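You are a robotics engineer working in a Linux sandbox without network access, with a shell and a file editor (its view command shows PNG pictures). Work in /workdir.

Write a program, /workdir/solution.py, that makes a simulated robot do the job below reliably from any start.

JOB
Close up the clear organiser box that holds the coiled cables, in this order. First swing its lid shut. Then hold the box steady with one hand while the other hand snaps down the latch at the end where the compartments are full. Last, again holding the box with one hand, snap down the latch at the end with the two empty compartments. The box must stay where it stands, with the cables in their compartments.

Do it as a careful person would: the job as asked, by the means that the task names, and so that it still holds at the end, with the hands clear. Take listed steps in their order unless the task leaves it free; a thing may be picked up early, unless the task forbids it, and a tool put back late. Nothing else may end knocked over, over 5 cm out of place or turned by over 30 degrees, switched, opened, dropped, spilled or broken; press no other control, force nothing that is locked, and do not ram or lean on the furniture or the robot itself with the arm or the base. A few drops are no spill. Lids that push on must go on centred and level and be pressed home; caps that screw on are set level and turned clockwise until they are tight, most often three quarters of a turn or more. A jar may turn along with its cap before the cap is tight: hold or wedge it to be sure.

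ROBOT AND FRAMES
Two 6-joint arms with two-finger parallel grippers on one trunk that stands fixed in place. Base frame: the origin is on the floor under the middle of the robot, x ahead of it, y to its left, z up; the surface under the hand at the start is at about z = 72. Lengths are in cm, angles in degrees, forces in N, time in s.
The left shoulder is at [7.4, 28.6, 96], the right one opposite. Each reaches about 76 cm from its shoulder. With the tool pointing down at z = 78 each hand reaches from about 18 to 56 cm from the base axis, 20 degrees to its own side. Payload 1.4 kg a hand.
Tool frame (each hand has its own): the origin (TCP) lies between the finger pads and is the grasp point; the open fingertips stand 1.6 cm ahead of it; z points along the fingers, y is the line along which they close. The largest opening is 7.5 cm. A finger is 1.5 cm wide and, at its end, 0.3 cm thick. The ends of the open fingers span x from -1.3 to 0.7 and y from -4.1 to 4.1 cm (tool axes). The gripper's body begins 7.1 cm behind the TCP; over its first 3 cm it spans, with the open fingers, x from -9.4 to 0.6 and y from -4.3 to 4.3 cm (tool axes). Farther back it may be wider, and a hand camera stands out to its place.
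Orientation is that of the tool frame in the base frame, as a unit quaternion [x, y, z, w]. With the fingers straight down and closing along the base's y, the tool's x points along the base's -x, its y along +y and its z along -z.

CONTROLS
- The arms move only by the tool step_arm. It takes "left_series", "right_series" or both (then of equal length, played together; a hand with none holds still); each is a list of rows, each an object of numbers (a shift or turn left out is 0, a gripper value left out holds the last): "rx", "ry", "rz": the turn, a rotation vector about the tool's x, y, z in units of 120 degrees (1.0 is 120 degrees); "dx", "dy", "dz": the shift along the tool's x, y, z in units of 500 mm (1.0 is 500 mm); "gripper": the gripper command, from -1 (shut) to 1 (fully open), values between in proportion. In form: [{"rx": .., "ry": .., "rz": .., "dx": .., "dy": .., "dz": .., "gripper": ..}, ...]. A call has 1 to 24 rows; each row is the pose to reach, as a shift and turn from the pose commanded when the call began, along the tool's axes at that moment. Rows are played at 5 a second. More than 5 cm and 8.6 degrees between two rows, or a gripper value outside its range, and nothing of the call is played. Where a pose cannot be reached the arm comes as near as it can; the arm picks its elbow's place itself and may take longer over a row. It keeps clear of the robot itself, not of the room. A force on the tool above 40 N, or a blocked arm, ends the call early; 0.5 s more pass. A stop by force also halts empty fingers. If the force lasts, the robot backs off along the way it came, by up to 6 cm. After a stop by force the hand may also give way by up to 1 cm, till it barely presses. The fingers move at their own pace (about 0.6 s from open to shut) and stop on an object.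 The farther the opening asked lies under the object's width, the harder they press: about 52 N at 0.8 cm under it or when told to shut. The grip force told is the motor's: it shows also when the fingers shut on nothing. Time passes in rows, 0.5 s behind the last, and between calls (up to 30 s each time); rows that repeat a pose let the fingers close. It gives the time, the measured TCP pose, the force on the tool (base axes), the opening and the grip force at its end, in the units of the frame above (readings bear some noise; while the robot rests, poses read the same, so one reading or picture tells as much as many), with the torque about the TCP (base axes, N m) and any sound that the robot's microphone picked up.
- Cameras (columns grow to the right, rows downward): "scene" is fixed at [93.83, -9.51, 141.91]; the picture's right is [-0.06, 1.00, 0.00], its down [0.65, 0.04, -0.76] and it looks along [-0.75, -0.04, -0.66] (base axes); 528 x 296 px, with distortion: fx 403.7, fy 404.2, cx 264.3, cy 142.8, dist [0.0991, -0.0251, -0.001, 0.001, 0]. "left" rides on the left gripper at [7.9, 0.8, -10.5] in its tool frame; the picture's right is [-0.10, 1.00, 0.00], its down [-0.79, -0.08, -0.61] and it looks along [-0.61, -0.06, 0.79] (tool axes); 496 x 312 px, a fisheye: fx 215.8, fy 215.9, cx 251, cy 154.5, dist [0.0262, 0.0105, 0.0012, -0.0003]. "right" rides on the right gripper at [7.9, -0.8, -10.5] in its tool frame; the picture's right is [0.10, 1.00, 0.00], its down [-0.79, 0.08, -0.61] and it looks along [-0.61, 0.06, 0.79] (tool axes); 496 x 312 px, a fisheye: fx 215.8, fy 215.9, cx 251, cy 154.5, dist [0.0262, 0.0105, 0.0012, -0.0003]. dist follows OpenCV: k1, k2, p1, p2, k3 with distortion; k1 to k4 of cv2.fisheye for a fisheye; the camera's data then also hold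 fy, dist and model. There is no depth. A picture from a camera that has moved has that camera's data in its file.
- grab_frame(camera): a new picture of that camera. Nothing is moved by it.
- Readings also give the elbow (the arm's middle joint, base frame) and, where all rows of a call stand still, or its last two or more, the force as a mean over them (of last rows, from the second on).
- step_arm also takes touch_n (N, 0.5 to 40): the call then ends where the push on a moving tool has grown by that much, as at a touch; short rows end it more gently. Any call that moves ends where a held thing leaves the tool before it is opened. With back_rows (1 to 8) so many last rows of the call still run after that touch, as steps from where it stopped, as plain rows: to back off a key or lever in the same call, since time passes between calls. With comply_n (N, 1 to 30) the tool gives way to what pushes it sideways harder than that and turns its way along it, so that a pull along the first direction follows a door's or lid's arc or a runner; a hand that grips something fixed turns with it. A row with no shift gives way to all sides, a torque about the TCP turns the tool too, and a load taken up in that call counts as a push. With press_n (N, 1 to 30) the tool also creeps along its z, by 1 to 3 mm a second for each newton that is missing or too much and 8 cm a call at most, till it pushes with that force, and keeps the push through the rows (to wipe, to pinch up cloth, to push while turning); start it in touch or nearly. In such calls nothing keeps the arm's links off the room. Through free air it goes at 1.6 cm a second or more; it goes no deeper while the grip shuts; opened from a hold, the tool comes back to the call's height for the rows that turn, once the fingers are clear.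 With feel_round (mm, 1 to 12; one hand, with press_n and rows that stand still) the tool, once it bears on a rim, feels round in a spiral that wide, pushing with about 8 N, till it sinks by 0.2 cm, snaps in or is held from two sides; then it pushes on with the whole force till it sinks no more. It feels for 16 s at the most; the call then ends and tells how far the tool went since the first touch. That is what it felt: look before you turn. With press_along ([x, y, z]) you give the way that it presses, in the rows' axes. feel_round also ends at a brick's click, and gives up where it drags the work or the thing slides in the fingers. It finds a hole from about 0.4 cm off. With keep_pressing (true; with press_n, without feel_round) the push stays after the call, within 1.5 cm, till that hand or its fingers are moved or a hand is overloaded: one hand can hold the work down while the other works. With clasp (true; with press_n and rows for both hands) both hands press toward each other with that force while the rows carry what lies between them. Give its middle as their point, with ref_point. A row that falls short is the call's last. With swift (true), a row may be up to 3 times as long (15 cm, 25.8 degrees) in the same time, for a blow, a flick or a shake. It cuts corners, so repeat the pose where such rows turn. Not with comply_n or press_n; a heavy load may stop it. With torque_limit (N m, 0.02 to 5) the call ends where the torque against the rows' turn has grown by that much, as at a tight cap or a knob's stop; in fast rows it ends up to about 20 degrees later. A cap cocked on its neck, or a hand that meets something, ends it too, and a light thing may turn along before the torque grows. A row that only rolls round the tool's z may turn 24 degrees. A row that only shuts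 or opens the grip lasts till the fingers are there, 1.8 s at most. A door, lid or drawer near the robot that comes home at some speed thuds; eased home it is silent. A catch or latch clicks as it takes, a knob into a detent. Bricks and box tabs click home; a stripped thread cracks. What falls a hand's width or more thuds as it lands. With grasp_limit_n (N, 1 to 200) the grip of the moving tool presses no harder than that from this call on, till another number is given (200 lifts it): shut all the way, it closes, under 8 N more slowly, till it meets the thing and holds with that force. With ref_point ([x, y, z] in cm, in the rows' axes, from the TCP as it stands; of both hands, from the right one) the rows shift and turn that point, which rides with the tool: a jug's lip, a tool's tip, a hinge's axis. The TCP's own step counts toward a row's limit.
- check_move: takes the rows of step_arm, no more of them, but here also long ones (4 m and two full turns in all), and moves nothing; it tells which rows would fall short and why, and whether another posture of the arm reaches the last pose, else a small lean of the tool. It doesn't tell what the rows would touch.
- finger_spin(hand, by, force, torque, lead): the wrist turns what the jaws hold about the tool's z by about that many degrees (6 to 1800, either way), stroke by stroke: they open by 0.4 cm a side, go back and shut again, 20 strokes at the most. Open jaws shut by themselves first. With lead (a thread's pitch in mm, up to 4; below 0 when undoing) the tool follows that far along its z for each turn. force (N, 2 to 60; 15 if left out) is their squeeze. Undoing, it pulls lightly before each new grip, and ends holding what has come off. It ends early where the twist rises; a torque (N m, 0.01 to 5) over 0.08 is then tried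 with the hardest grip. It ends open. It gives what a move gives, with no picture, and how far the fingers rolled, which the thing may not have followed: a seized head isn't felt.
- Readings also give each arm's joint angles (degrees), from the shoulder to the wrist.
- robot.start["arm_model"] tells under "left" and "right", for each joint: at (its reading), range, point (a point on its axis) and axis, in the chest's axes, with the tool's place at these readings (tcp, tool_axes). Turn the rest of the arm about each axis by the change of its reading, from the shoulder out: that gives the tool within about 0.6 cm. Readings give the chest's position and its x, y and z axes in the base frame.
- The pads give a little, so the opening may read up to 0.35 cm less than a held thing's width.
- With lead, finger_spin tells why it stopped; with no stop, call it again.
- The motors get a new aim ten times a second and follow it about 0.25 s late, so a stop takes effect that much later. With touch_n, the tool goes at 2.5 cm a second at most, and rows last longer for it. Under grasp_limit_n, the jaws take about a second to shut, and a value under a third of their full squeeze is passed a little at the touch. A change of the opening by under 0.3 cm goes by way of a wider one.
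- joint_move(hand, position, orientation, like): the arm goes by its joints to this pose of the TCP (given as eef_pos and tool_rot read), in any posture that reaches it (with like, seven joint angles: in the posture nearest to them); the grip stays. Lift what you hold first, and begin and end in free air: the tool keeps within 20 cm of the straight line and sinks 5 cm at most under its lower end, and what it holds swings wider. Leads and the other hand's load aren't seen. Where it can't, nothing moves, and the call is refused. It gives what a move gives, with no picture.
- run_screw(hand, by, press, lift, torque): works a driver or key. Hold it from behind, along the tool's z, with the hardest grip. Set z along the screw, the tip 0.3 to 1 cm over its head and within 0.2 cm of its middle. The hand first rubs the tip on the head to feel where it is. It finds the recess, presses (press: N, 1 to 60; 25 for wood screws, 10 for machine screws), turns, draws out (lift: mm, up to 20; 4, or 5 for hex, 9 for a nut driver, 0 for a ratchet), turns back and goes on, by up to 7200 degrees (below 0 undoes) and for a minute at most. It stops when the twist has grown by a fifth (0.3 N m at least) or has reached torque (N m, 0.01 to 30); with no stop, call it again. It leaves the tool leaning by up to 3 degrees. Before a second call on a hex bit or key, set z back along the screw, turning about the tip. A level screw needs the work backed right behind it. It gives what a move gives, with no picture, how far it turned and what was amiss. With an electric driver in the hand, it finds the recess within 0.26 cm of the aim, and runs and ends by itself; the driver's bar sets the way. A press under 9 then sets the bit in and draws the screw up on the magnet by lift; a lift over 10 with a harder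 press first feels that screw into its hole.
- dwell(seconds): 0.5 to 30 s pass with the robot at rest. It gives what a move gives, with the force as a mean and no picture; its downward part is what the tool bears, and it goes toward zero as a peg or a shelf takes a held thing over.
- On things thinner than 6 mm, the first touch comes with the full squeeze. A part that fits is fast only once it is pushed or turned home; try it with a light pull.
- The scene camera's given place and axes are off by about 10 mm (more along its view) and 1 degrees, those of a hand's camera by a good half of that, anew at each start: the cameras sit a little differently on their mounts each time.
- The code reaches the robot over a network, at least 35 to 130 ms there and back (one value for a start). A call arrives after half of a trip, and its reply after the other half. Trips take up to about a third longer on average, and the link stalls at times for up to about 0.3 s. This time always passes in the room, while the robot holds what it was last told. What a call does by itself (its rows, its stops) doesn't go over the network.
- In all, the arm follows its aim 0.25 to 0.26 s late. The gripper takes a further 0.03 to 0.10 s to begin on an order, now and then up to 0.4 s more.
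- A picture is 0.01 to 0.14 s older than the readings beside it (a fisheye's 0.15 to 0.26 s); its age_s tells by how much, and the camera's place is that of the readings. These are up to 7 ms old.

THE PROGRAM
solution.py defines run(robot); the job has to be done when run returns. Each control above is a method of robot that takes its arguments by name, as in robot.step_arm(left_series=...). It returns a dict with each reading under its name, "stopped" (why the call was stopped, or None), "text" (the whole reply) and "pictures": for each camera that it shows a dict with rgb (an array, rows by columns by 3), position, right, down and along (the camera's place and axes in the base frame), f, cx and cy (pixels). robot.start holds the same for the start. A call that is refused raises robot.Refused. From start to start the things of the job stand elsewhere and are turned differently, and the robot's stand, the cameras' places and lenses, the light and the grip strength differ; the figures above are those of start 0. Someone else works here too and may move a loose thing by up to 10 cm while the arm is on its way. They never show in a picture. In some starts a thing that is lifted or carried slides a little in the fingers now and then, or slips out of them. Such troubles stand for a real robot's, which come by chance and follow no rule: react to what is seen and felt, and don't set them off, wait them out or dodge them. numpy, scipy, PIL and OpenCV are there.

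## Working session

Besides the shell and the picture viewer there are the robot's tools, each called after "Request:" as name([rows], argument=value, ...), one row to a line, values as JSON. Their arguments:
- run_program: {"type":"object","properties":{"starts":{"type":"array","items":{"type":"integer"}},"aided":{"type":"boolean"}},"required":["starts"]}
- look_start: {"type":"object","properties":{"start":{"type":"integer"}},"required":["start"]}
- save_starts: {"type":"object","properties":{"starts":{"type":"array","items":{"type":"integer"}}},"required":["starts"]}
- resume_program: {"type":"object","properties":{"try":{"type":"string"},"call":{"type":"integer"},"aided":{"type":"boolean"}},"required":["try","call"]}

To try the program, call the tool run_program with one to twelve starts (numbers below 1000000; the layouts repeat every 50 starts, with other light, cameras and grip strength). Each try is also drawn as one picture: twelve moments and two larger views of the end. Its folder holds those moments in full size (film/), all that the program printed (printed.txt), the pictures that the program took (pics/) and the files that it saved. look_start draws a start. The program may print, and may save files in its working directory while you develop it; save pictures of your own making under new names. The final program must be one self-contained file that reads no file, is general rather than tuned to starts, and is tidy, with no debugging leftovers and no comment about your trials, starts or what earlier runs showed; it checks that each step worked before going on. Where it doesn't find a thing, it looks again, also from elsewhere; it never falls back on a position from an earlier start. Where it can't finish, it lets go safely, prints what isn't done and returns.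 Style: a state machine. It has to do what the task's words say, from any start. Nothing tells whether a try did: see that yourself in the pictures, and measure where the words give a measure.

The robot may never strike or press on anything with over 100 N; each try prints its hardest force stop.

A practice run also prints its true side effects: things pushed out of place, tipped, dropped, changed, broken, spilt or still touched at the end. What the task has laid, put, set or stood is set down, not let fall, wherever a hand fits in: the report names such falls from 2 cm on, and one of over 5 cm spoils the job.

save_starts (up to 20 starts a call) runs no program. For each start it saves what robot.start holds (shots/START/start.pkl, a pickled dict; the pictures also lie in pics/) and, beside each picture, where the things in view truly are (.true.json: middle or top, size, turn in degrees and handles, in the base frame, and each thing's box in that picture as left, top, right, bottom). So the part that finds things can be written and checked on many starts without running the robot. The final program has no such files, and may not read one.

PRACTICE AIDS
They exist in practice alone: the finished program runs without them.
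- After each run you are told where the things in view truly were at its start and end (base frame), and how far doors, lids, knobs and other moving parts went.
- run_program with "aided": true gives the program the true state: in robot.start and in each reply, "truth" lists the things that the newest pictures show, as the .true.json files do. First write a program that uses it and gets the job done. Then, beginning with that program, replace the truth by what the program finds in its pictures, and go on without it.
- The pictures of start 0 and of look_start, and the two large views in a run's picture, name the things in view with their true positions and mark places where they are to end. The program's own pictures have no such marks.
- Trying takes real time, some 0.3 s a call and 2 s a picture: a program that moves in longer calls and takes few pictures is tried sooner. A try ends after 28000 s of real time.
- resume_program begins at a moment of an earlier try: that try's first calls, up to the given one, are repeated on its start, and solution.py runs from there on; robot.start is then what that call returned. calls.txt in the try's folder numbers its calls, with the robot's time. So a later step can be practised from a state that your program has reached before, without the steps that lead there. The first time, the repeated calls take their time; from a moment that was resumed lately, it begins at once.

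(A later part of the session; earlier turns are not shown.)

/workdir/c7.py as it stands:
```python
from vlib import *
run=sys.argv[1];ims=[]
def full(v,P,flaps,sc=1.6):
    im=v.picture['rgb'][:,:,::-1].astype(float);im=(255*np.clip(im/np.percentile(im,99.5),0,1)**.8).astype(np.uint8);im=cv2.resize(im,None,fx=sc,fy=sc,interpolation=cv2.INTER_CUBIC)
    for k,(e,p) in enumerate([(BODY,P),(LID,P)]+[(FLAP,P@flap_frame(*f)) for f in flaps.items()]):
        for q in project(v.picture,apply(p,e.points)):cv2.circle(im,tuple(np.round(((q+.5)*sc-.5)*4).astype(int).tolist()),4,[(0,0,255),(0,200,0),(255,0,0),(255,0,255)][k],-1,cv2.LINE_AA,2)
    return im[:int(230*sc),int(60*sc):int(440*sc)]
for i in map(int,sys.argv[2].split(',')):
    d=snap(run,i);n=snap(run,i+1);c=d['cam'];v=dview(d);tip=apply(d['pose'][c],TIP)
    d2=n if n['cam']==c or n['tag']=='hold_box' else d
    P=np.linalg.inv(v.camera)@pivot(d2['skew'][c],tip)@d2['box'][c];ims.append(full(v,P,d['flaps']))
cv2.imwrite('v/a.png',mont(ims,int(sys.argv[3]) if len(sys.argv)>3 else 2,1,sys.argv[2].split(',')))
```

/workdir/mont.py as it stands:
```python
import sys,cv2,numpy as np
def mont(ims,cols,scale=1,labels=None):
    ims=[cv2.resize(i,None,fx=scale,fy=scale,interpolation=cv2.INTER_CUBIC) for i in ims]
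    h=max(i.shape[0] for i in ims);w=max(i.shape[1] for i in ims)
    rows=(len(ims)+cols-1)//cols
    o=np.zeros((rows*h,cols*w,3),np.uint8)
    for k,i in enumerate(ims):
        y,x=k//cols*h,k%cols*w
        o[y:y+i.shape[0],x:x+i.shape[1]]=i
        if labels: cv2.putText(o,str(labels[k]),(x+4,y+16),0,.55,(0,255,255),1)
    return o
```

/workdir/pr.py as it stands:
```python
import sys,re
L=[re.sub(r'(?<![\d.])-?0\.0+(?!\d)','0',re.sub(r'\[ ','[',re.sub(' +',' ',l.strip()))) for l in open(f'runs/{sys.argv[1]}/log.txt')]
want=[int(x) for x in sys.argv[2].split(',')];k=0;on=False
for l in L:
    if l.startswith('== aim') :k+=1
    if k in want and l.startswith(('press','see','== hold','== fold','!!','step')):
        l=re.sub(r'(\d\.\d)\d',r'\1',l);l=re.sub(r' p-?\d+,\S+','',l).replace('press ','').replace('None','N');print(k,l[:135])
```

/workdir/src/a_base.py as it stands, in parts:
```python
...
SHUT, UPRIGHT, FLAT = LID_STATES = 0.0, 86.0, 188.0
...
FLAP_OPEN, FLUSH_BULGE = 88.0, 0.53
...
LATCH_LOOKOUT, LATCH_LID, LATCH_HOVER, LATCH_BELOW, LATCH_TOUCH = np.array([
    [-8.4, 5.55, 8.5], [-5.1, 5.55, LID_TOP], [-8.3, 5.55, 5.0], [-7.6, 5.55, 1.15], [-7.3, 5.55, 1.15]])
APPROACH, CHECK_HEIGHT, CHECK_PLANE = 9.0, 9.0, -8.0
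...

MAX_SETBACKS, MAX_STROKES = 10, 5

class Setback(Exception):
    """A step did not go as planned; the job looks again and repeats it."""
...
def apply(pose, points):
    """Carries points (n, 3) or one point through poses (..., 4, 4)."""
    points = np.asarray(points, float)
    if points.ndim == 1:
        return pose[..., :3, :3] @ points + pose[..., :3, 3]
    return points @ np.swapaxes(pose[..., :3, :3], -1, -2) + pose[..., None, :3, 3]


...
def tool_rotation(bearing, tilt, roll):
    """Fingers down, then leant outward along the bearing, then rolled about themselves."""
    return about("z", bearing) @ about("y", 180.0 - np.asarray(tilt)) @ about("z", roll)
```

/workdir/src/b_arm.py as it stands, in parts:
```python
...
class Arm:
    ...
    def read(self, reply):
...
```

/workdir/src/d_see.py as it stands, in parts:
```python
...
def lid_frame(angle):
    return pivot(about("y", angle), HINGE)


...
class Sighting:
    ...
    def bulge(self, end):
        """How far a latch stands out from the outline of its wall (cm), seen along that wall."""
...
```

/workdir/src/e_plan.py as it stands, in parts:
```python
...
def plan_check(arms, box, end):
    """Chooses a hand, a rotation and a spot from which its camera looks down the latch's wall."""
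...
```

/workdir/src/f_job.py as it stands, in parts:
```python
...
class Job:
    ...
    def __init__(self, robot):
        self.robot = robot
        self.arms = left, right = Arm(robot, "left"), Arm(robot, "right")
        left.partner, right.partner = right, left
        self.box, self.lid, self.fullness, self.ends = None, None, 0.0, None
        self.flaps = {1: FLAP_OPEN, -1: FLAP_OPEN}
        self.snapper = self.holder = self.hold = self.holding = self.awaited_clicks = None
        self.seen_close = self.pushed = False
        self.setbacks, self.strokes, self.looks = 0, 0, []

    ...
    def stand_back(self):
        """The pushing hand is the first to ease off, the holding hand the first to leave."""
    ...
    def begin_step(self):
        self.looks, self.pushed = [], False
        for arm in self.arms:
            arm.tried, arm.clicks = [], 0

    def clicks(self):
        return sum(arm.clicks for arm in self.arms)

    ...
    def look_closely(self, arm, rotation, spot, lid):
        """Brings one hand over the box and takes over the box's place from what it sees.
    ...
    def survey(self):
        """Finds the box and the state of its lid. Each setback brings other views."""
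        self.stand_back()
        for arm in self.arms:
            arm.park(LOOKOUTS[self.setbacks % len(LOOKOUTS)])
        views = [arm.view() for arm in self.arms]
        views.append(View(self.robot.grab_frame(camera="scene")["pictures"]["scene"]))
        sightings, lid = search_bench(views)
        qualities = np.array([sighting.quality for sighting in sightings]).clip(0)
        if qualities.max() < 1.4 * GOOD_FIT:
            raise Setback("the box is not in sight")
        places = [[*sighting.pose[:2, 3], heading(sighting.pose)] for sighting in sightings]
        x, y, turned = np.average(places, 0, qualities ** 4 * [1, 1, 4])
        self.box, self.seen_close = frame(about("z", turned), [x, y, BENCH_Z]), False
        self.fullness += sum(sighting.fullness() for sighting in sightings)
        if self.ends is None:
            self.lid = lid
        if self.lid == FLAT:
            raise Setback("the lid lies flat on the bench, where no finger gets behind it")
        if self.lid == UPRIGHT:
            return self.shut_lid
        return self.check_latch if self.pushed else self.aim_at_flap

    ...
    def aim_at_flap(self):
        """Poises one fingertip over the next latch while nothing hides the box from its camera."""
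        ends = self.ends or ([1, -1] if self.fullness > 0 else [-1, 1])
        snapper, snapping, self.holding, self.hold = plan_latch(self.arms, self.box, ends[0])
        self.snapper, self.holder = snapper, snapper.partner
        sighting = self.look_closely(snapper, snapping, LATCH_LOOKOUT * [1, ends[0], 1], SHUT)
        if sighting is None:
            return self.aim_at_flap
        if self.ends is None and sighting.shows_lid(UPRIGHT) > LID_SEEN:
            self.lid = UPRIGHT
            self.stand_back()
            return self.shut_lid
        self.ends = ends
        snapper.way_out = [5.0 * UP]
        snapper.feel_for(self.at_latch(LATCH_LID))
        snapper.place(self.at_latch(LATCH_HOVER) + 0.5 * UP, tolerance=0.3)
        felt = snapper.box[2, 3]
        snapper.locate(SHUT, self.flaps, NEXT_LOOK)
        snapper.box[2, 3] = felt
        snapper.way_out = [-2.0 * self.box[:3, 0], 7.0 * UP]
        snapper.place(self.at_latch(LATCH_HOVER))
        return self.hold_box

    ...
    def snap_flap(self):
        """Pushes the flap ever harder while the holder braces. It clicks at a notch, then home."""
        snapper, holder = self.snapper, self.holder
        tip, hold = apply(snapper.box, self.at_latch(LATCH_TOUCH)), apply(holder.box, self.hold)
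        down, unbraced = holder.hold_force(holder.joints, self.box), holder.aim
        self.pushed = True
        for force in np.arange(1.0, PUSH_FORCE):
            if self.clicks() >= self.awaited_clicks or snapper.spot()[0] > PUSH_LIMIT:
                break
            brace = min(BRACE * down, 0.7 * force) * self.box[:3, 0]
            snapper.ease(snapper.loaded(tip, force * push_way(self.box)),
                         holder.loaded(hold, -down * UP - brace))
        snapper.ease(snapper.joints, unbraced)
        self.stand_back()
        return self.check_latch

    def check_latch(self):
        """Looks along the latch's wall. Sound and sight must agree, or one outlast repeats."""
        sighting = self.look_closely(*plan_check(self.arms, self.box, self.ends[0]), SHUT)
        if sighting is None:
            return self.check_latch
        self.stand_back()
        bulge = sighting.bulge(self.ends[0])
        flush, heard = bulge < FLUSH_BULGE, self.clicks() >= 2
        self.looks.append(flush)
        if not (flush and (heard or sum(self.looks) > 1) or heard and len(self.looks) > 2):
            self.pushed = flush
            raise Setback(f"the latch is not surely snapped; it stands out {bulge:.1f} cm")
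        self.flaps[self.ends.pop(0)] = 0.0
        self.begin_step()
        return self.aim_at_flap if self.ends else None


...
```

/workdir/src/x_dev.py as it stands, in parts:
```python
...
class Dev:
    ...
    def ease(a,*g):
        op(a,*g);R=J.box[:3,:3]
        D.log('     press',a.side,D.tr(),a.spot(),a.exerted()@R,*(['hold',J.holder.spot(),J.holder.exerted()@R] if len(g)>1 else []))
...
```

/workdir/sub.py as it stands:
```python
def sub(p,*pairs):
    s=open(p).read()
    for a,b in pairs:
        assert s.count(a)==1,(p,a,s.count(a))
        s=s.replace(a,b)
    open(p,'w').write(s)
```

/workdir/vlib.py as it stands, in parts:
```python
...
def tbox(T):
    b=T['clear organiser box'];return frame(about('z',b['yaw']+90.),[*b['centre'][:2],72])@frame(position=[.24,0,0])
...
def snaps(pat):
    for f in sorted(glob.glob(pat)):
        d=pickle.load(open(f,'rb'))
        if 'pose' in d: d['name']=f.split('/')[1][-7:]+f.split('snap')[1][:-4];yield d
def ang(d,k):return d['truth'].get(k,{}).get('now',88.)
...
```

View /workdir/v/a.png

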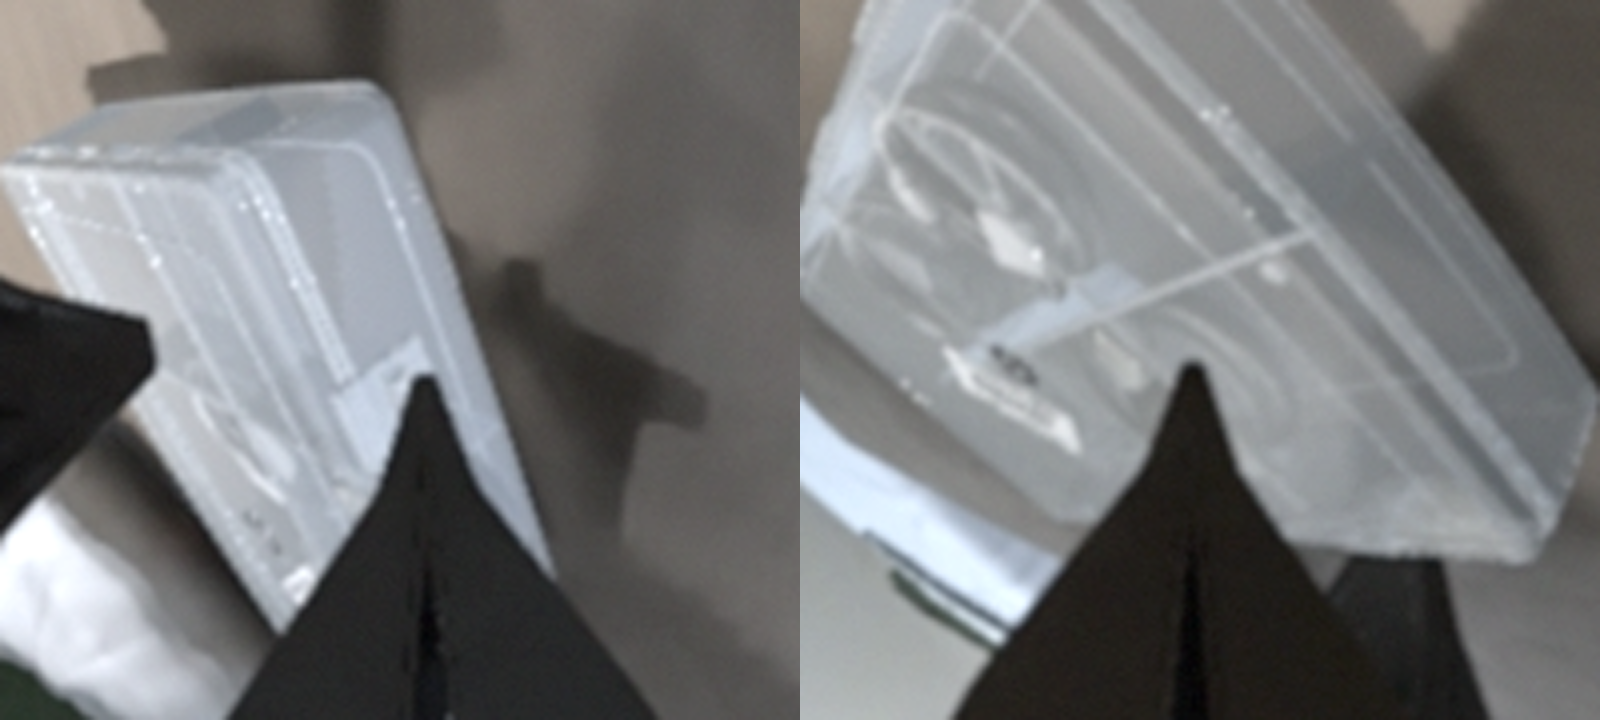

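```bash
cd /workdir; python - <<'E'
from sub import sub
sub('src/a_base.py',("[-7.6, 5.55, 1.15], [-7.3, 5.55, 1.15]","[-7.6, 5.55, 0.85], [-7.3, 5.55, 0.85]"),("MAX_SETBACKS, MAX_STROKES = 10, 5","MAX_SETBACKS, MAX_STROKES, MAX_PUSHES = 10, 5, 4"))
s=open('src/f_job.py').read()
a=s.index('    def check_latch(');b=s.index('        self.flaps[self.ends.pop(0)]')
s=s[:a]+'''    def check_latch(self):
        """Looks along the latch's wall, until a look agrees with the sound or with another look."""
        sighting = self.look_closely(*plan_check(self.arms, self.box, self.ends[0]), SHUT)
        if sighting is None:
            return self.check_latch
        self.stand_back()
        flush = sighting.bulge(self.ends[0]) < FLUSH_BULGE
        if flush not in self.verdicts:
            self.verdicts.append(flush)
            return self.check_latch
        self.verdicts = []
        if not flush:
            raise Setback("the latch has not snapped")
'''+s[b:]
open('src/f_job.py','w').write(s)
sub('src/f_job.py',
("""        self.seen_close = self.pushed = False
        self.setbacks, self.strokes, self.looks = 0, 0, []""","""        self.seen_close, self.verdicts = False, []
        self.setbacks = self.strokes = self.pushes = 0"""),
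("        self.looks, self.pushed = [], False\n","        self.pushes = 0\n"),
("self.check_latch if self.pushed else","self.check_latch if self.verdicts else"),
("""        self.pushed = True
""","""        self.pushes, self.verdicts = self.pushes + 1, [False]
"""),
("""        snapper.ease(snapper.joints, unbraced)
""","""        self.verdicts = [self.clicks() >= self.awaited_clicks]
        snapper.ease(snapper.joints, unbraced)
"""),
("""        ends = self.ends or (""","""        if self.pushes == MAX_PUSHES:
            return None
        ends = self.ends or ("""))
E
sh build.sh x_dev.py
```

```text
(no output)
```

Request:
run_program(starts=[34,13,119], aided=true)

```text
start 34: the program ran to its end; ended at 206 s after 125 calls; force stops 0; side effects: none; picture: runs/033_start34/film.png
truly, at the start (base frame, cm): organiser box lid middle [52.2, -11.3, 81.3], turned to 86.4 degrees (shut 0.0, open 200.0); clear organiser box middle [45.4, -9.5, 73.3], turned -105.0 degrees; left organiser box latch middle [52.9, -5.7, 88.7], turned to 88.0 degrees (shut 0.0, open 110.0); coiled ivory cable small plug middle [40.0, -8.9, 73.7], turned 160.0 degrees; front left coiled white cable wide plug middle [42.9, -1.6, 73.4], turned 15.0 degrees; coiled ivory cable wide plug middle [44.1, -9.6, 73.5], turned -171.0 degrees; coiled ivory cable middle [42.5, -8.5, 72.7]; front left coiled white cable small plug middle [46.3, -0.9, 73.4], turned 18.0 degrees; front left coiled white cable middle [44.4, -2.5, 72.7]; back middle coiled white cable wide plug middle [47.3, -10.4, 73.3], turned 26.0 degrees; back middle coiled white cable middle [48.8, -10.6, 72.7]; back left coiled white cable small plug middle [49.3, -1.6, 73.4], turned 104.0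 degrees; back middle coiled white cable small plug middle [50.2, -8.7, 73.5], turned 28.0 degrees; back left coiled white cable middle [50.6, -3.7, 72.7]; back left coiled white cable wide plug middle [52.1, -5.8, 74.5], turned 157.0 degrees
truly, at the end (base frame, cm): organiser box lid middle [46.0, -10.1, 75.3], turned to -0.0 degrees (shut 0.0, open 200.0); clear organiser box middle [45.8, -10.0, 73.3], turned -105.0 degrees; left organiser box latch middle [41.1, -2.9, 74.4], turned to 0.0 degrees (shut 0.0, open 110.0); right organiser box latch middle [38.2, -13.7, 74.4], turned to 0.0 degrees (shut 0.0, open 110.0); red cable middle [62.0, -44.5, 72.2]; coiled ivory cable small plug middle [40.4, -9.4, 73.4], turned 160.0 degrees; coiled ivory cable wide plug middle [44.5, -10.0, 73.5], turned -171.0 degrees; back middle coiled white cable wide plug middle [47.7, -11.0, 73.4], turned 27.0 degrees; coiled ivory cable middle [42.9, -9.0, 72.7]; back middle coiled white cable middle [49.2, -11.1, 72.7]; red cable small plug middle [67.7, -46.3, 72.7], turned 160.0 degrees; back middle coiled white cable small plug middle [50.8, -9.4, 73.3], turned 22.0 degrees; right white pillow middle [15.8, -73.2, 79.4]; loose white cable small plug middle [65.4, -59.4, 72.4], turned 152.0 degrees
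truly, parts that move: organiser box lid turns from 0 (shut) to 200 (open) degrees: 86.4 at the start, -0 to 86.4 on the way, -0 at the end; left organiser box latch turns from 0 (shut) to 110 (open) degrees: 88 at the start, -0 to 88 on the way, 0 at the end; right bench drawer slides from 0 (shut) to 360 (open) mm: 0 at the start, 0 to 0 on the way, 0 at the end; right organiser box latch turns from 0 (shut) to 110 (open) degrees: 88 at the start, -0 to 88 on the way, 0 at the end
The box is closed up.

start 13: the program ran to its end; ended at 206 s after 125 calls; force stops 0; side effects: none; picture: runs/033_start13/film.png
truly, at the start (base frame, cm): organiser box lid middle [54.8, -8.7, 81.3], turned to 86.3 degrees (shut 0.0, open 200.0); clear organiser box middle [48.0, -6.9, 73.3], turned -105.0 degrees; front left coiled white cable wide plug middle [45.5, 1.0, 73.4], turned 15.0 degrees; coiled ivory cable small plug middle [42.6, -6.4, 73.5], turned 162.0 degrees; front left coiled white cable middle [47.0, 0.1, 72.7]; front left coiled white cable small plug middle [48.9, 1.7, 73.3], turned 18.0 degrees; coiled ivory cable middle [45.1, -6.0, 72.7]; coiled ivory cable wide plug middle [46.6, -6.7, 73.4], turned -165.0 degrees; back left coiled white cable small plug middle [51.7, 0.6, 73.7], turned 113.0 degrees; back middle coiled white cable wide plug middle [49.9, -7.8, 73.4], turned 25.0 degrees; back left coiled white cable wide plug middle [52.9, -2.8, 74.2], turned 116.0 degrees; back middle coiled white cable middle [51.5, -8.0, 72.7]; back middle coiled white cable small plug middle [52.9, -6.2, 74.1], turned 26.0 degrees; back left coiled white cable middle [53.2, -1.0, 72.8]
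truly, at the end (base frame, cm): organiser box lid middle [48.6, -7.1, 75.3], turned to -0.0 degrees (shut 0.0, open 200.0); clear organiser box middle [48.4, -7.1, 73.3], turned -105.0 degrees; left organiser box latch middle [43.7, 0.0, 74.4], turned to 0.0 degrees (shut 0.0, open 110.0); right organiser box latch middle [40.8, -10.8, 74.4], turned to 0.0 degrees (shut 0.0, open 110.0); red cable middle [62.0, -44.5, 72.2]; red cable small plug middle [67.7, -46.3, 72.7], turned 160.0 degrees; right white pillow middle [15.8, -73.2, 79.4]; coiled ivory cable small plug middle [43.0, -6.6, 73.5], turned 161.0 degrees; back middle coiled white cable wide plug middle [50.2, -8.1, 73.4], turned 27.0 degrees; coiled ivory cable wide plug middle [47.0, -6.8, 73.4], turned -165.0 degrees; loose white cable small plug middle [65.4, -59.4, 72.4], turned 152.0 degrees
truly, parts that move: organiser box lid turns from 0 (shut) to 200 (open) degrees: 86.3 at the start, -0 to 86.3 on the way, -0 at the end; right bench drawer slides from 0 (shut) to 360 (open) mm: 0 at the start, 0 to 0 on the way, 0 at the end; right organiser box latch turns from 0 (shut) to 110 (open) degrees: 88 at the start, -0 to 88 on the way, 0 at the end; left bench drawer slides from 0 (shut) to 360 (open) mm: 0 at the start, 0 to 0 on the way, 0 at the end; left organiser box latch turns from 0 (shut) to 110 (open) degrees: 88 at the start, -0 to 88 on the way, 0 at the end
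The box is closed up.

start 119: the program ran to its end; ended at 326 s after 204 calls; force stops 0; side effects: none; picture: runs/033_start119/film.png
truly, at the start (base frame, cm): organiser box lid middle [74.0, -5.6, 81.3], turned to 86.2 degrees (shut 0.0, open 200.0); clear organiser box middle [67.3, -3.8, 73.3], turned -105.0 degrees; right bench drawer middle [31.5, -24.2, 59.3], slid to 0.0 (shut 0.0, open 36.0)
truly, at the end (base frame, cm): organiser box lid middle [67.6, -3.8, 75.3], turned to -0.0 degrees (shut 0.0, open 200.0); clear organiser box middle [67.5, -3.8, 73.3], turned -105.0 degrees; left organiser box latch middle [62.8, 3.3, 74.4], turned to 0.0 degrees (shut 0.0, open 110.0); right organiser box latch middle [59.8, -7.5, 74.4], turned to 0.0 degrees (shut 0.0, open 110.0); right white pillow middle [22.9, -73.2, 79.4]; red cable middle [69.0, -44.5, 72.2]
truly, parts that move: organiser box lid turns from 0 (shut) to 200 (open) degrees: 86.2 at the start, -0 to 91.4 on the way, -0 at the end; right bench drawer slides from 0 (shut) to 360 (open) mm: 0 at the start, 0 to 0 on the way, 0 at the end; fan speed dial turns from 0 (shut) to 240 (open) degrees: 0 at the start, 0 to 0 on the way, 0 at the end; right organiser box latch turns from 0 (shut) to 110 (open) degrees: 88 at the start, -0 to 101.1 on the way, 0 at the end; socket switch turns from -7 (shut) to 7 (open) degrees: -7 at the start, -7 to -7 on the way, -7 at the end; left bench drawer slides from 0 (shut) to 360 (open) mm: 0 at the start, 0 to 0 on the way, 0 at the end; left organiser box latch turns from 0 (shut) to 110 (open) degrees: 88 at the start, -0 to 88 on the way, 0 at the end
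Setback: the right fingertip stays 1.5 cm off its place
Setback: the latch has not snapped
The box is closed up.
```

```bash
cd /workdir; python lg.py 033
```

```text
#### 033_start119
  == survey 20.7 [86.2, N, N] d[0. 0.] 0 p [68.24 -4.21] -15.1 true [67.53 -3.86] -15.0 lid 86.0 full 0.41
7r:0.32 > !! the right fingertip stays 1.5 cm off its place
  == survey 50.7 [91.2, N, 87.9] d[0. 0.] 0 p0,0,0 [68.17 -3.89] -15.2 true [67.53 -3.86] -15.0 lid 86.0 full 0.81
11r:0.41 thud > == survey 81.4 [0, N, 101.1] d[0.17 0.15] 1 p-1,0,0 [68.86 -3.95] -14.4 true [67.73 -3.76] -14.0 lid 0 full 1.22
15l:0.38 felt[-0.38 -0.04 0.29] 16l:0.36 chg[0.21, 0.13, -0.14] 17r:0.38 click fold[0, 16.0, 101.1][-7.55 5.52 0.94] click 18l:0.47 > BULGE 0.80 cam [-8.47 10.15 17.44] [0, 16.0, 101.0] d[0.19 0.05] 0 p-4,-5,-2
19l:0.38 > BULGE 0.65 cam [-9.13 13.07 13.46] [0, 16.0, 101.0] d[0.19 0.05] 0 p-4,-5,-2
  !! the latch has not snapped
  == survey 179.2 [0, 16.0, 101.0] d[0.19 0.05] 0 p-4,-5,-2 [68.57 -4.05] -16.2 true [67.73 -3.86] -15.0 lid 0 full 1.76
23l:0.39 felt[-0.3 0.91 0.67] 24l:0.36 chg[0.18, -0.89, -0.37] 25r:0.39 fold[0, 16.0, 101.0][-7.61 5.63 0.9 ] click 26r:0.43 > BULGE 0.25 cam [-6.4 -9.73 14.84] [0, 0, 101.0] d[0.19 0.05] 0 p-6,-10,-6
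27l:0.33 felt[-0.47 -0.01 0.2 ] 28l:0.32 chg[0.37, -0.24, -0.11] 29r:0.36 click fold[0, 0, 16.0][-7.54 -5.61 0.95] click 30r:0.43 > BULGE 0.35 cam [-6.5 -10.1 18.74] [0, 0, 0] d[0.19 0.05] 0 p-7,-13,-14
  END 326.2 [0, 0, 0] d[0.19 0.05] 0 p-7,-13,-14
#### 033_start13
  == survey 19.8 [86.3, N, N] d[-0. 0.] 0 p0,0,0 [47.67 -5.73] -15.3 true [48.23 -6.96] -15.0 lid 86.0 full 1.09
7r:0.52 thud > == survey 50.1 [0, N, 88] d[0.1 0.03] 0 p0,0,-1 [47.78 -6. ] -15.3 true [48.33 -6.96] -15.0 lid 0 full 1.71
11l:0.45 12l:0.41 felt[-0.24 -0.08 0.32] 13l:0.43 chg[0.47, -0.06, -0.13] 14r:0.50 click fold[0, 16.0, 88][-7.65 5.54 0.86] click 15r:0.49 > BULGE 0.20 cam [-9.93 8.86 21.51] [0, 0, 88] d[0.34 -0.12] 0 p-1,-6,-5
16l:0.47 vs[-0.23, -1.74, 1.22] felt[-0.31 0.27 0.68] 17l:0.44 vs[-0.48, -1.87, 1.55] chg[0.15, -0.37, -0.35] 18r:0.43 click fold[0, 0, 16.0][-7.47 -5.64 1.1 ] click 19l:0.41 > BULGE 0.30 cam [-8.92 -9.17 17.63] [0, 0, 0] d[0.44 -0.09] 0 p-3,-9,-7
  END 206.0 [0, 0, 0] d[0.44 -0.09] 0 p-3,-9,-7
#### 033_start34
  == survey 20.8 [86.4, 88, N] d[0. -0.] 0 p0,0,0 [46.03 -9.37] -15.4 true [45.63 -9.56] -15.0 lid 86.0 full 1.04
7r:0.53 thud > == survey 51.9 [0, 88, 88] d[0. -0.] 0 p0,0,0 [46.06 -9.57] -15.1 true [45.63 -9.56] -15.0 lid 0 full 1.54
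11l:0.42 felt[-0.31 -0.07 0.5 ] 12l:0.42 chg[0.69, -0.32, -0.12] 13r:0.47 click fold[0, 16.0, 88][-7.52 5.61 1.11] click 14l:0.44 > BULGE 0.25 cam [-9.24 16.38 19.26] [0, 0, 88] d[0.52 -0.38] 0 p-3,-4,-3
15l:0.46 felt[-0.22 0.25 0.73] 16l:0.44 chg[0.17, -0.45, -0.1] 17r:0.41 click fold[0, 0, 16.0][-7.64 -5.45 0.78] click 18r:0.47 > BULGE 0.27 cam [-8.59 -10.15 20.72] [0, 0, 0] d[0.52 -0.38] 0 p-4,-6,-6
  END 205.9 [0, 0, 0] d[0.52 -0.38] 0 p-4,-6,-6
```

```bash
cd /workdir; python lg.py 033_start119 full | grep -E "see (7|11|15|16|23|24) |FELT|step_arm.*(reach|block)"; python pr.py 033_start119 1,2 | grep -v see; python c7.py 033_start119 7,11,16,24
```

```text
see 7 right q 0.32 lid 85 u0.44 chg [-0.28 0.99 0.57] vs true [0.49 0.84 0.57] skew [7. 0.3 -1.9] tilt 60 e80
see 11 right q 0.41 lid 87 u0.58 chg [0.02 0.4 1.89] vs true [0.65 0.54 1.89] skew [5.2 0.5 -1.8] tilt 60 e77
see 15 left q 0.38 lid -0 u0.06 chg [-1.32 -0.11 1.12] vs true [-0.18 -0.02 1.12] skew [-0.4 -3.9 -2.6] tilt 50 e78
FELT [-0.38 -0.04 0.29] at [-4.33 5.54 3.25] F [0.35 -0.41 -0.89] e68 [0, 88, 101.1] d[0.17 0.15] 1 p-1,0,0
see 16 left q 0.36 lid -0 u0.02 chg [0.21 0.13 -0.14] vs true [-0.23 0. 1.27] skew [-0.5 -4.1 -2.4] tilt 50 e84
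see 23 left q 0.39 lid -0 u0.01 chg [-0.53 -0.52 1.29] vs true [0.31 -0.47 1.29] skew [-1.2 -4.1 -0.7] tilt 50 e78
FELT [-0.3 0.91 0.67] at [-4.49 4.46 3.25] F [0.7 -0.62 -0.87] e66 [0, 16.0, 101.0] d[0.19 0.05] 0 p-4,-5,-2
see 24 left q 0.36 lid -0 u0.02 chg [0.18 -0.89 -0.37] vs true [0.31 -0.52 1.6 ] skew [-0.7 -3.8 -0.3] tilt 50 e81
FELT [-0.47 -0.01 0.2 ] at [-4.29 -5.71 3.25] F [0.7 -0.65 -0.89] e62 [0, 0, 101.0] d[0.19 0.05] 0 p-6,-10,-6
1 right [0, 88.0, 101.1] d[0.0 0.2] 1 [-3.7 -0.4 3.6] [0.0 0.0 -2.2]
1 right [0, 88.0, 101.1] d[0.0 0.2] 1 [-3.6 -0.6 3.4 ] [0.5 0.6 -5.6 ]
1 == hold_box 131.7 [0, 88.0, 101.1] d[0.0 0.2] 1 [-3.7 -0.4 3.6] [-3.6 -0.6 3.4 ] [0.5 0.6 -5.6 ]
1 step_arm 133.9 N ['heard: click']
1 == fold_flap 135.2 [0, 16.0, 101.1] d[0.2 0.1] 1 [-7.5 5.5 0.9]
1 left [0, 15.9, 101.1] d[0.2 0.1] 1 [-7.3 5.7 0.9] [1.1 -0.3 -0.5] hold [-3.7 -0.4 3.4] [-0.5 0.2 -5.2]
1 left [0, 15.7, 101.1] d[0.2 0.1] 1 [-7.3 5.8 0.9 ] [2.1 -0.4 -1.0] hold [-3.8 -0.4 3.4] [-1.4 0. -4.9]
1 left [0, 15.4, 101.0] d[0.2 0.1] 1 [-7.3 5.8 0.8] [2.9 -0.4 -1.4] hold [-3.9 -0.4 3.3] [-2.7 -0.6 -4.5]
1 left [0, 14.7, 101.0] d[0.2 0.1] 0 [-7.2 5.9 0.8] [3.6 -0.3 -1.9 ] hold [-3.9 -0.4 3.3] [-3.2 -0.5 -4.6]
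1 left [0, 11.1, 101.0] d[0.2 0.1] 0 [-7.1 5.9 0.8] [3.2 0.1 -1.8] hold [-3.9 -0.4 3.3] [-3.3 -0.5 -4.7 ]
1 step_arm 141.5 N ['heard: click']
1 left [0, 15.8, 101.0] d[0.2 0.1] 0 [-6.7 6.4 0.5] [1.5 0.5 -0.2] hold [-3.9 -0.4 3.3] [-3.3 -0.5 -4.6]
1 left [0, 16.0, 101.0] d[0.1 0.0] 0 [-6.8 6.4 0.5] [0.3 -0.0 -0.0] hold [-3.8 -0.6 3.4] [0.0 0.1 -5.3]
1 left [0, 16.0, 101.0] d[0.1 0.0] 0 [-6.8 6.3 0.5] [-0.2 0.1 0.0]
1 right [0, 16.0, 101.0] d[0.1 0.0] 0 [-3.6 -0.6 3.9] [0.9 0.9 -1.3]
1 !! the latch has not snapped
2 right [0, 16.0, 101.0] d[0.0 0.1] 0 [-3.5 -0.4 3.7 ] [0.4 0.5 -2.5]
2 right [0, 16.0, 101.0] d[0.1 0.1] 0 [-3.6 -0.4 3.5] [0.5 0.7 -5.5]
2 == hold_box 226.9 [0, 16.0, 101.0] d[0.1 0.1] 0 [-3.5 -0.4 3.7 ] [-3.6 -0.4 3.5] [0.5 0.7 -5.5]
2 == fold_flap 229.3 [0, 16.0, 101.0] d[0.1 0.1] 0 [-7.6 5.6 0.9 ]
2 left [0, 15.7, 101.0] d[0.1 0.1] 0 [-7.5 5.6 0.8] [1.8 -0.3 -1.4] hold [-3.7 -0.3 3.5] [-0.4 0.3 -5.0]
2 left [0, 15.6, 101.0] d[0.1 0.1] 0 [-7.5 5.6 0.8] [2.5 -0.3 -1.7] hold [-3.7 -0.3 3.5] [-1.0 0.1 -5.1 ]
2 left [0, 15.1, 101.0] d[0.1 0.1] 0 [-7.4 5.7 0.8 ] [3.6 -0.4 -2.0] hold [-3.8 -0.2 3.5 ] [-2.2 -0.2 -4.6]
2 left [0, 14.1, 101.0] d[0.1 0.0] 0 [-7.4 5.8 0.8 ] [4.2 -0.4 -2.4] hold [-3.9 -0.3 3.5] [-2.3 0.0 -5.2]
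2 left [0, 13.9, 101.0] d[0.1 0.0] 0 [-7.3 5.8 0.7] [4.9 -0.4 -2.5] hold [-3.9 -0.3 3.4] [-2.4 0.0 -5.2]
2 step_arm 235.5 N ['heard: click']
2 left [0, 0, 101.0] d[0.1 0.0] 0 [-6.9 6.0 0.7] [3.4 0.1 -1.5] hold [-3.9 -0.3 3.4] [-2.6 -0.1 -4.9]
2 left [0, 0, 101.0] d[0.1 0.0] 0 [-7.0 5.8 0.7] [-0.0 0.2 0.1] hold [-3.7 -0.5 3.5] [0.4 0.5 -5.5]
2 left [0, 0, 101.0] d[0.1 0.0] 0 [-7.0 5.6 0.7] [-0.5 0.3 0.4]
2 right [0, 0, 101.0] d[0.1 0.0] 0 [-3.4 -0.4 4.0] [0.8 1. -1.2]
```

View /workdir/v/a.png

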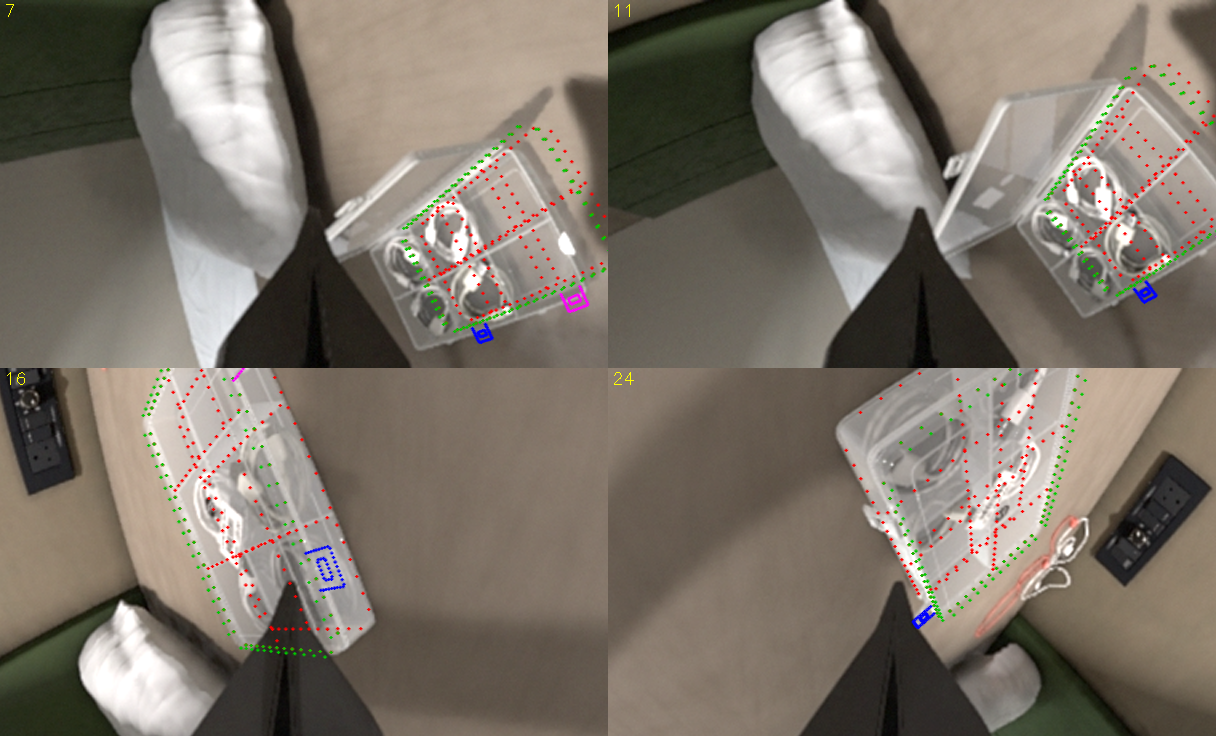

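```bash
cd /workdir; cat > pt.py <<'E'
import sys,re,glob
num=lambda s:[float(x) for x in re.findall(r'-?\d+\.?\d*',s)]
for pat in sys.argv[1:]:
  for f in sorted(glob.glob(f'runs/{pat}*/log.txt')):
    L=[l.strip() for l in open(f)];tilt=None
    for i,l in enumerate(L):
        if l.startswith('see') and L[i-1].startswith('FELT'):tilt=l.split()[2][0]+' t'+l.split('tilt ')[1];pos=L[i-1]
        if l.startswith('== fold'):
            B=re.findall(r'\[([^\]]*)\]',l);fl=B[0].split(', ');sp=num(B[-1]);e=1 if sp[1]>0 else 2
            P=[]
            for m in L[i+1:]:
                if m.startswith(('==','!!')):break
                if m.startswith('press') and 'hold' in m:
                    B=re.findall(r'\[([^\]]*)\]',m);P.append((float(B[0].split(', ')[e].replace('None','-1')),num(B[2]),num(B[3]),num(B[1])))
            if not P:continue
            P=P[:-1] or P;k=next((j for j,p in enumerate(P) if 0<=p[0]<3),None);b=P[k-1] if k else P[-1]
            print(f[5:-8].replace('_start','/'),tilt,'fold',fl[e],'z%.2f'%sp[2],'| first z%.2f'%P[0][1][2],'| last %.0f° u%.2f dv%+.2f z%.2f F%.1f,%.1f'%(b[0],b[1][0],b[1][1]-sp[1],b[1][2],b[2][0],b[2][2]),'| n',len(P),'OK' if k is not None else 'FAIL','slide %.1f'%(sum((a-c)**2 for a,c in zip(P[-1][3],P[0][3]))**.5))
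E
python pt.py 030_start[568] 033
```

```text
030/56 l t30 e125 fold 16.0 z1.08 | first z1.12 | last 12° u-7.28 dv+0.34 z1.05 F4.2,-3.1 | n 5 OK slide 0.0
030/56 l t35 e137 fold 16.0 z0.93 | first z1.23 | last 15° u-6.96 dv+0.20 z1.25 F5.8,-3.1 | n 8 OK slide 0.0
030/69 l t50 e83 fold 16.0 z0.95 | first z1.19 | last 13° u-7.16 dv+0.54 z1.07 F3.0,-1.4 | n 5 OK slide 0.0
030/69 l t50 e85 fold 35.5 z1.06 | first z1.45 | last 14° u-6.97 dv+0.47 z1.42 F9.3,-6.2 | n 10 FAIL slide 0.0
030/69 l t50 e86 fold 16.0 z1.32 | first z1.75 | last 15° u-6.87 dv+0.44 z1.66 F8.3,-5.7 | n 9 OK slide 0.0
030/82 r t50 e67 fold 41.8 z1.30 | first z1.26 | last 14° u-6.64 dv-0.82 z0.81 F2.8,-0.9 | n 5 OK slide 0.0
030/82 r t50 e103 fold 15.5 z1.44 | first z1.46 | last 12° u-7.45 dv-0.05 z1.46 F4.6,-3.4 | n 4 OK slide 0.0
033/119 l t50 e84 fold 16.0 z0.94 | first z0.95 | last 16° u-6.78 dv+0.96 z0.59 F1.5,-0.3 | n 6 FAIL slide 0.0
033/119 l t50 e81 fold 16.0 z0.90 | first z0.82 | last 14° u-7.39 dv+0.24 z0.76 F4.9,-2.6 | n 6 OK slide 0.1
033/119 l t50 e78 fold 16.0 z0.95 | first z0.99 | last 13° u-7.29 dv+0.21 z0.93 F4.0,-2.5 | n 5 OK slide 0.1
033/13 l t35 e121 fold 16.0 z0.86 | first z0.92 | last 14° u-7.35 dv+0.20 z0.85 F3.9,-2.3 | n 5 OK slide 0.0
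033/13 l t40 e79 fold 16.0 z1.10 | first z1.15 | last 15° u-7.22 dv+0.20 z1.10 F3.9,-2.6 | n 5 OK slide 0.0
033/34 l t35 e124 fold 16.0 z1.11 | first z1.03 | last 15° u-7.37 dv+0.15 z0.98 F2.2,-1.7 | n 3 OK slide 0.0
033/34 l t30 e78 fold 16.0 z0.78 | first z0.92 | last 14° u-7.30 dv+0.03 z0.90 F3.4,-2.1 | n 5 OK slide 0.0
```

```bash
cd /workdir; python - <<'E'
from vlib import *
C=np.array([[x,y,z] for x,z in((.55,1.6),(-.95,1.05)) for y in(-.27,.27)])-TIP
for b,t,r in [(-40,30,-120),(-40,40,-120),(-10,45,-105),(0,30,-90),(-50,45,60),(-50,50,60),(-20,55,-60),(-30,45,-105),(-20,40,105),(20,55,60),(50,50,-90),(50,45,-60),(10,30,120),(40,30,120),(50,50,-45)]:
    P=C@tool_rotation(b,t,r).T;o=np.argsort(-P[:,0]);low=P[:,2].min()
    print((b,t,r),'lead',P[o[0]]-[0,0,low],'other',P[[i for i in o if i//2!=o[0]//2][0]]-[0,0,low],'low %.2f'%low)
E
```

```text
(-40, 30, -120) lead [0.27 1.14 0.34] other [ 0.14 -0.45  0.23] low -0.00
(-40, 40, -120) lead [0.23 1.17 0.3 ] other [ 0.11 -0.42  0.36] low -0.07
(-10, 45, -105) lead [ 0.2  -0.41  0.37] other [-0.2   1.14  0.48] low -0.10
(0, 30, -90) lead [ 0.23 -0.45  0.27] other [-0.04  1.05  0.75] low -0.14
(-50, 45, 60) lead [0.41 0.33 0.33] other [-0.5  -0.61  1.25] low -0.32
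(-50, 50, 60) lead [0.41 0.33 0.36] other [-0.55 -0.55  1.29] low -0.35
(-20, 55, -60) lead [0.25 0.73 1.31] other [-0.17 -0.49  0.38] low -0.38
(-30, 45, -105) lead [0.2  1.14 0.48] other [ 0.05 -0.45  0.37] low -0.10
(-20, 40, 105) lead [0.4  0.24 0.34] other [-0.71 -0.89  0.51] low -0.09
(20, 55, 60) lead [ 0.25 -0.73  1.31] other [-0.17  0.49  0.38] low -0.38
(50, 50, -90) lead [ 0.46 -0.16  0.41] other [-0.96  0.49  0.77] low -0.21
(50, 45, -60) lead [ 0.41 -0.33  0.33] other [-0.5   0.61  1.25] low -0.32
(10, 30, 120) lead [0.35 0.32 0.23] other [-0.34 -1.12  0.34] low -0.00
(40, 30, 120) lead [ 0.27 -1.14  0.34] other [0.14 0.45 0.23] low -0.00
(50, 50, -45) lead [ 0.34 -0.39  0.29] other [-0.31  0.49  1.46] low -0.39
```

```bash
cd /workdir; sed -n 12,36p runs/033_start119/calls.txt | tr '\n' ';'; python lg.py 033_start119 full | sed -n 1,8p; ls runs/033_start119/film; python - <<'E'
from vlib import *
for f in('b_arm','e_plan'): exec(open(f'src/{f}.py').read())
for d in snaps('runs/033_start119/snap_0[01][781]_*.pkl'):
    c=d['cam']
    if c=='scene':continue
    print(d['name'],np.degrees(d['joints'][c]),apply(np.linalg.inv(tbox(d['truth'])),apply(d['pose'][c],TIP)),ang(d,'organiser box lid'))
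print(apply(lid_frame(UPRIGHT),LID_EDGE))
E
```

```text
12 13.9 s dwell;13 14.0 s grab_frame;14 16.7 s step_arm;15 17.5 s joint_move;16 18.4 s joint_move;17 19.5 s dwell;18 19.6 s grab_frame;19 20.7 s dwell;20 20.8 s grab_frame;21 20.9 s grab_frame;22 29.5 s joint_move;23 31.0 s joint_move;24 32.1 s dwell;25 32.2 s grab_frame;26 38.1 s step_arm;27 39.1 s step_arm;28 40.4 s step_arm;29 41.6 s step_arm;30 43.0 s step_arm;31 44.6 s step_arm;32 46.1 s joint_move;33 47.2 s joint_move;34 48.3 s joint_move;35 49.4 s dwell;36 49.5 s grab_frame;#### 033_start119
== prepare 16.7 [86.2, N, N] d[0. 0.] 0 p
== survey 20.7 [86.2, N, N] d[0. 0.] 0 p [68.24 -4.21] -15.1 true [67.53 -3.86] -15.0 lid 86.0 full 0.41
see 7 right q 0.32 lid 85 u0.44 chg [-0.28 0.99 0.57] vs true [0.49 0.84 0.57] skew [7. 0.3 -1.9] tilt 60 e80
!! the right fingertip stays 1.5 cm off its place
== shut_lid 41.6 [91.4, N, 87.9] d[0. 0.] 0 p0,0,0
== prepare 41.6 [91.4, N, 87.9] d[0. 0.] 0 p0,0,0
press right [91.2, N, 87.9] d[0. 0.] 0 p0,0,0 [9.73 -7.94 18.49] [-0.29 0. -0.18]
00_0s.png
01_17s.png
02_45s.png
03_59s.png
04_79s.png
05_108s.png
06_129s.png
07_163s.png
08_192s.png
09_227s.png
10_285s.png
11_326s.png
tart119_001_left_prepare [  7.73 -15.93 112.06  57.01  77.02 -24.09] [-40.49  18.    28.05] 86.2
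tart119_007_right_shut_lid [ 20.76  40.43  80.15  -0.62  96.02 -86.13] [ 3.66 -8.45 24.  ] 86.2
tart119_008_left_survey [-19.15 -15.77 109.53  76.46  67.25 -66.7 ] [-47.94  26.63  28.03] 91.2
tart119_011_right_shut_lid [ 20.97  41.16  76.61   1.97  95.55 -71.3 ] [ 3.43 -7.86 24.04] 91.2
tart119_017_right_hold_box [ 23.18  57.23  58.94  28.26  71.04 -94.44] [-3.21 -0.27 11.83] -0.0
tart119_018_left_check_latch [  32.     58.96   75.57   -4.57   91.8  -102.97] [-3.37  2.05  9.11] -0.0
[ 5.99  0.   15.79]
```

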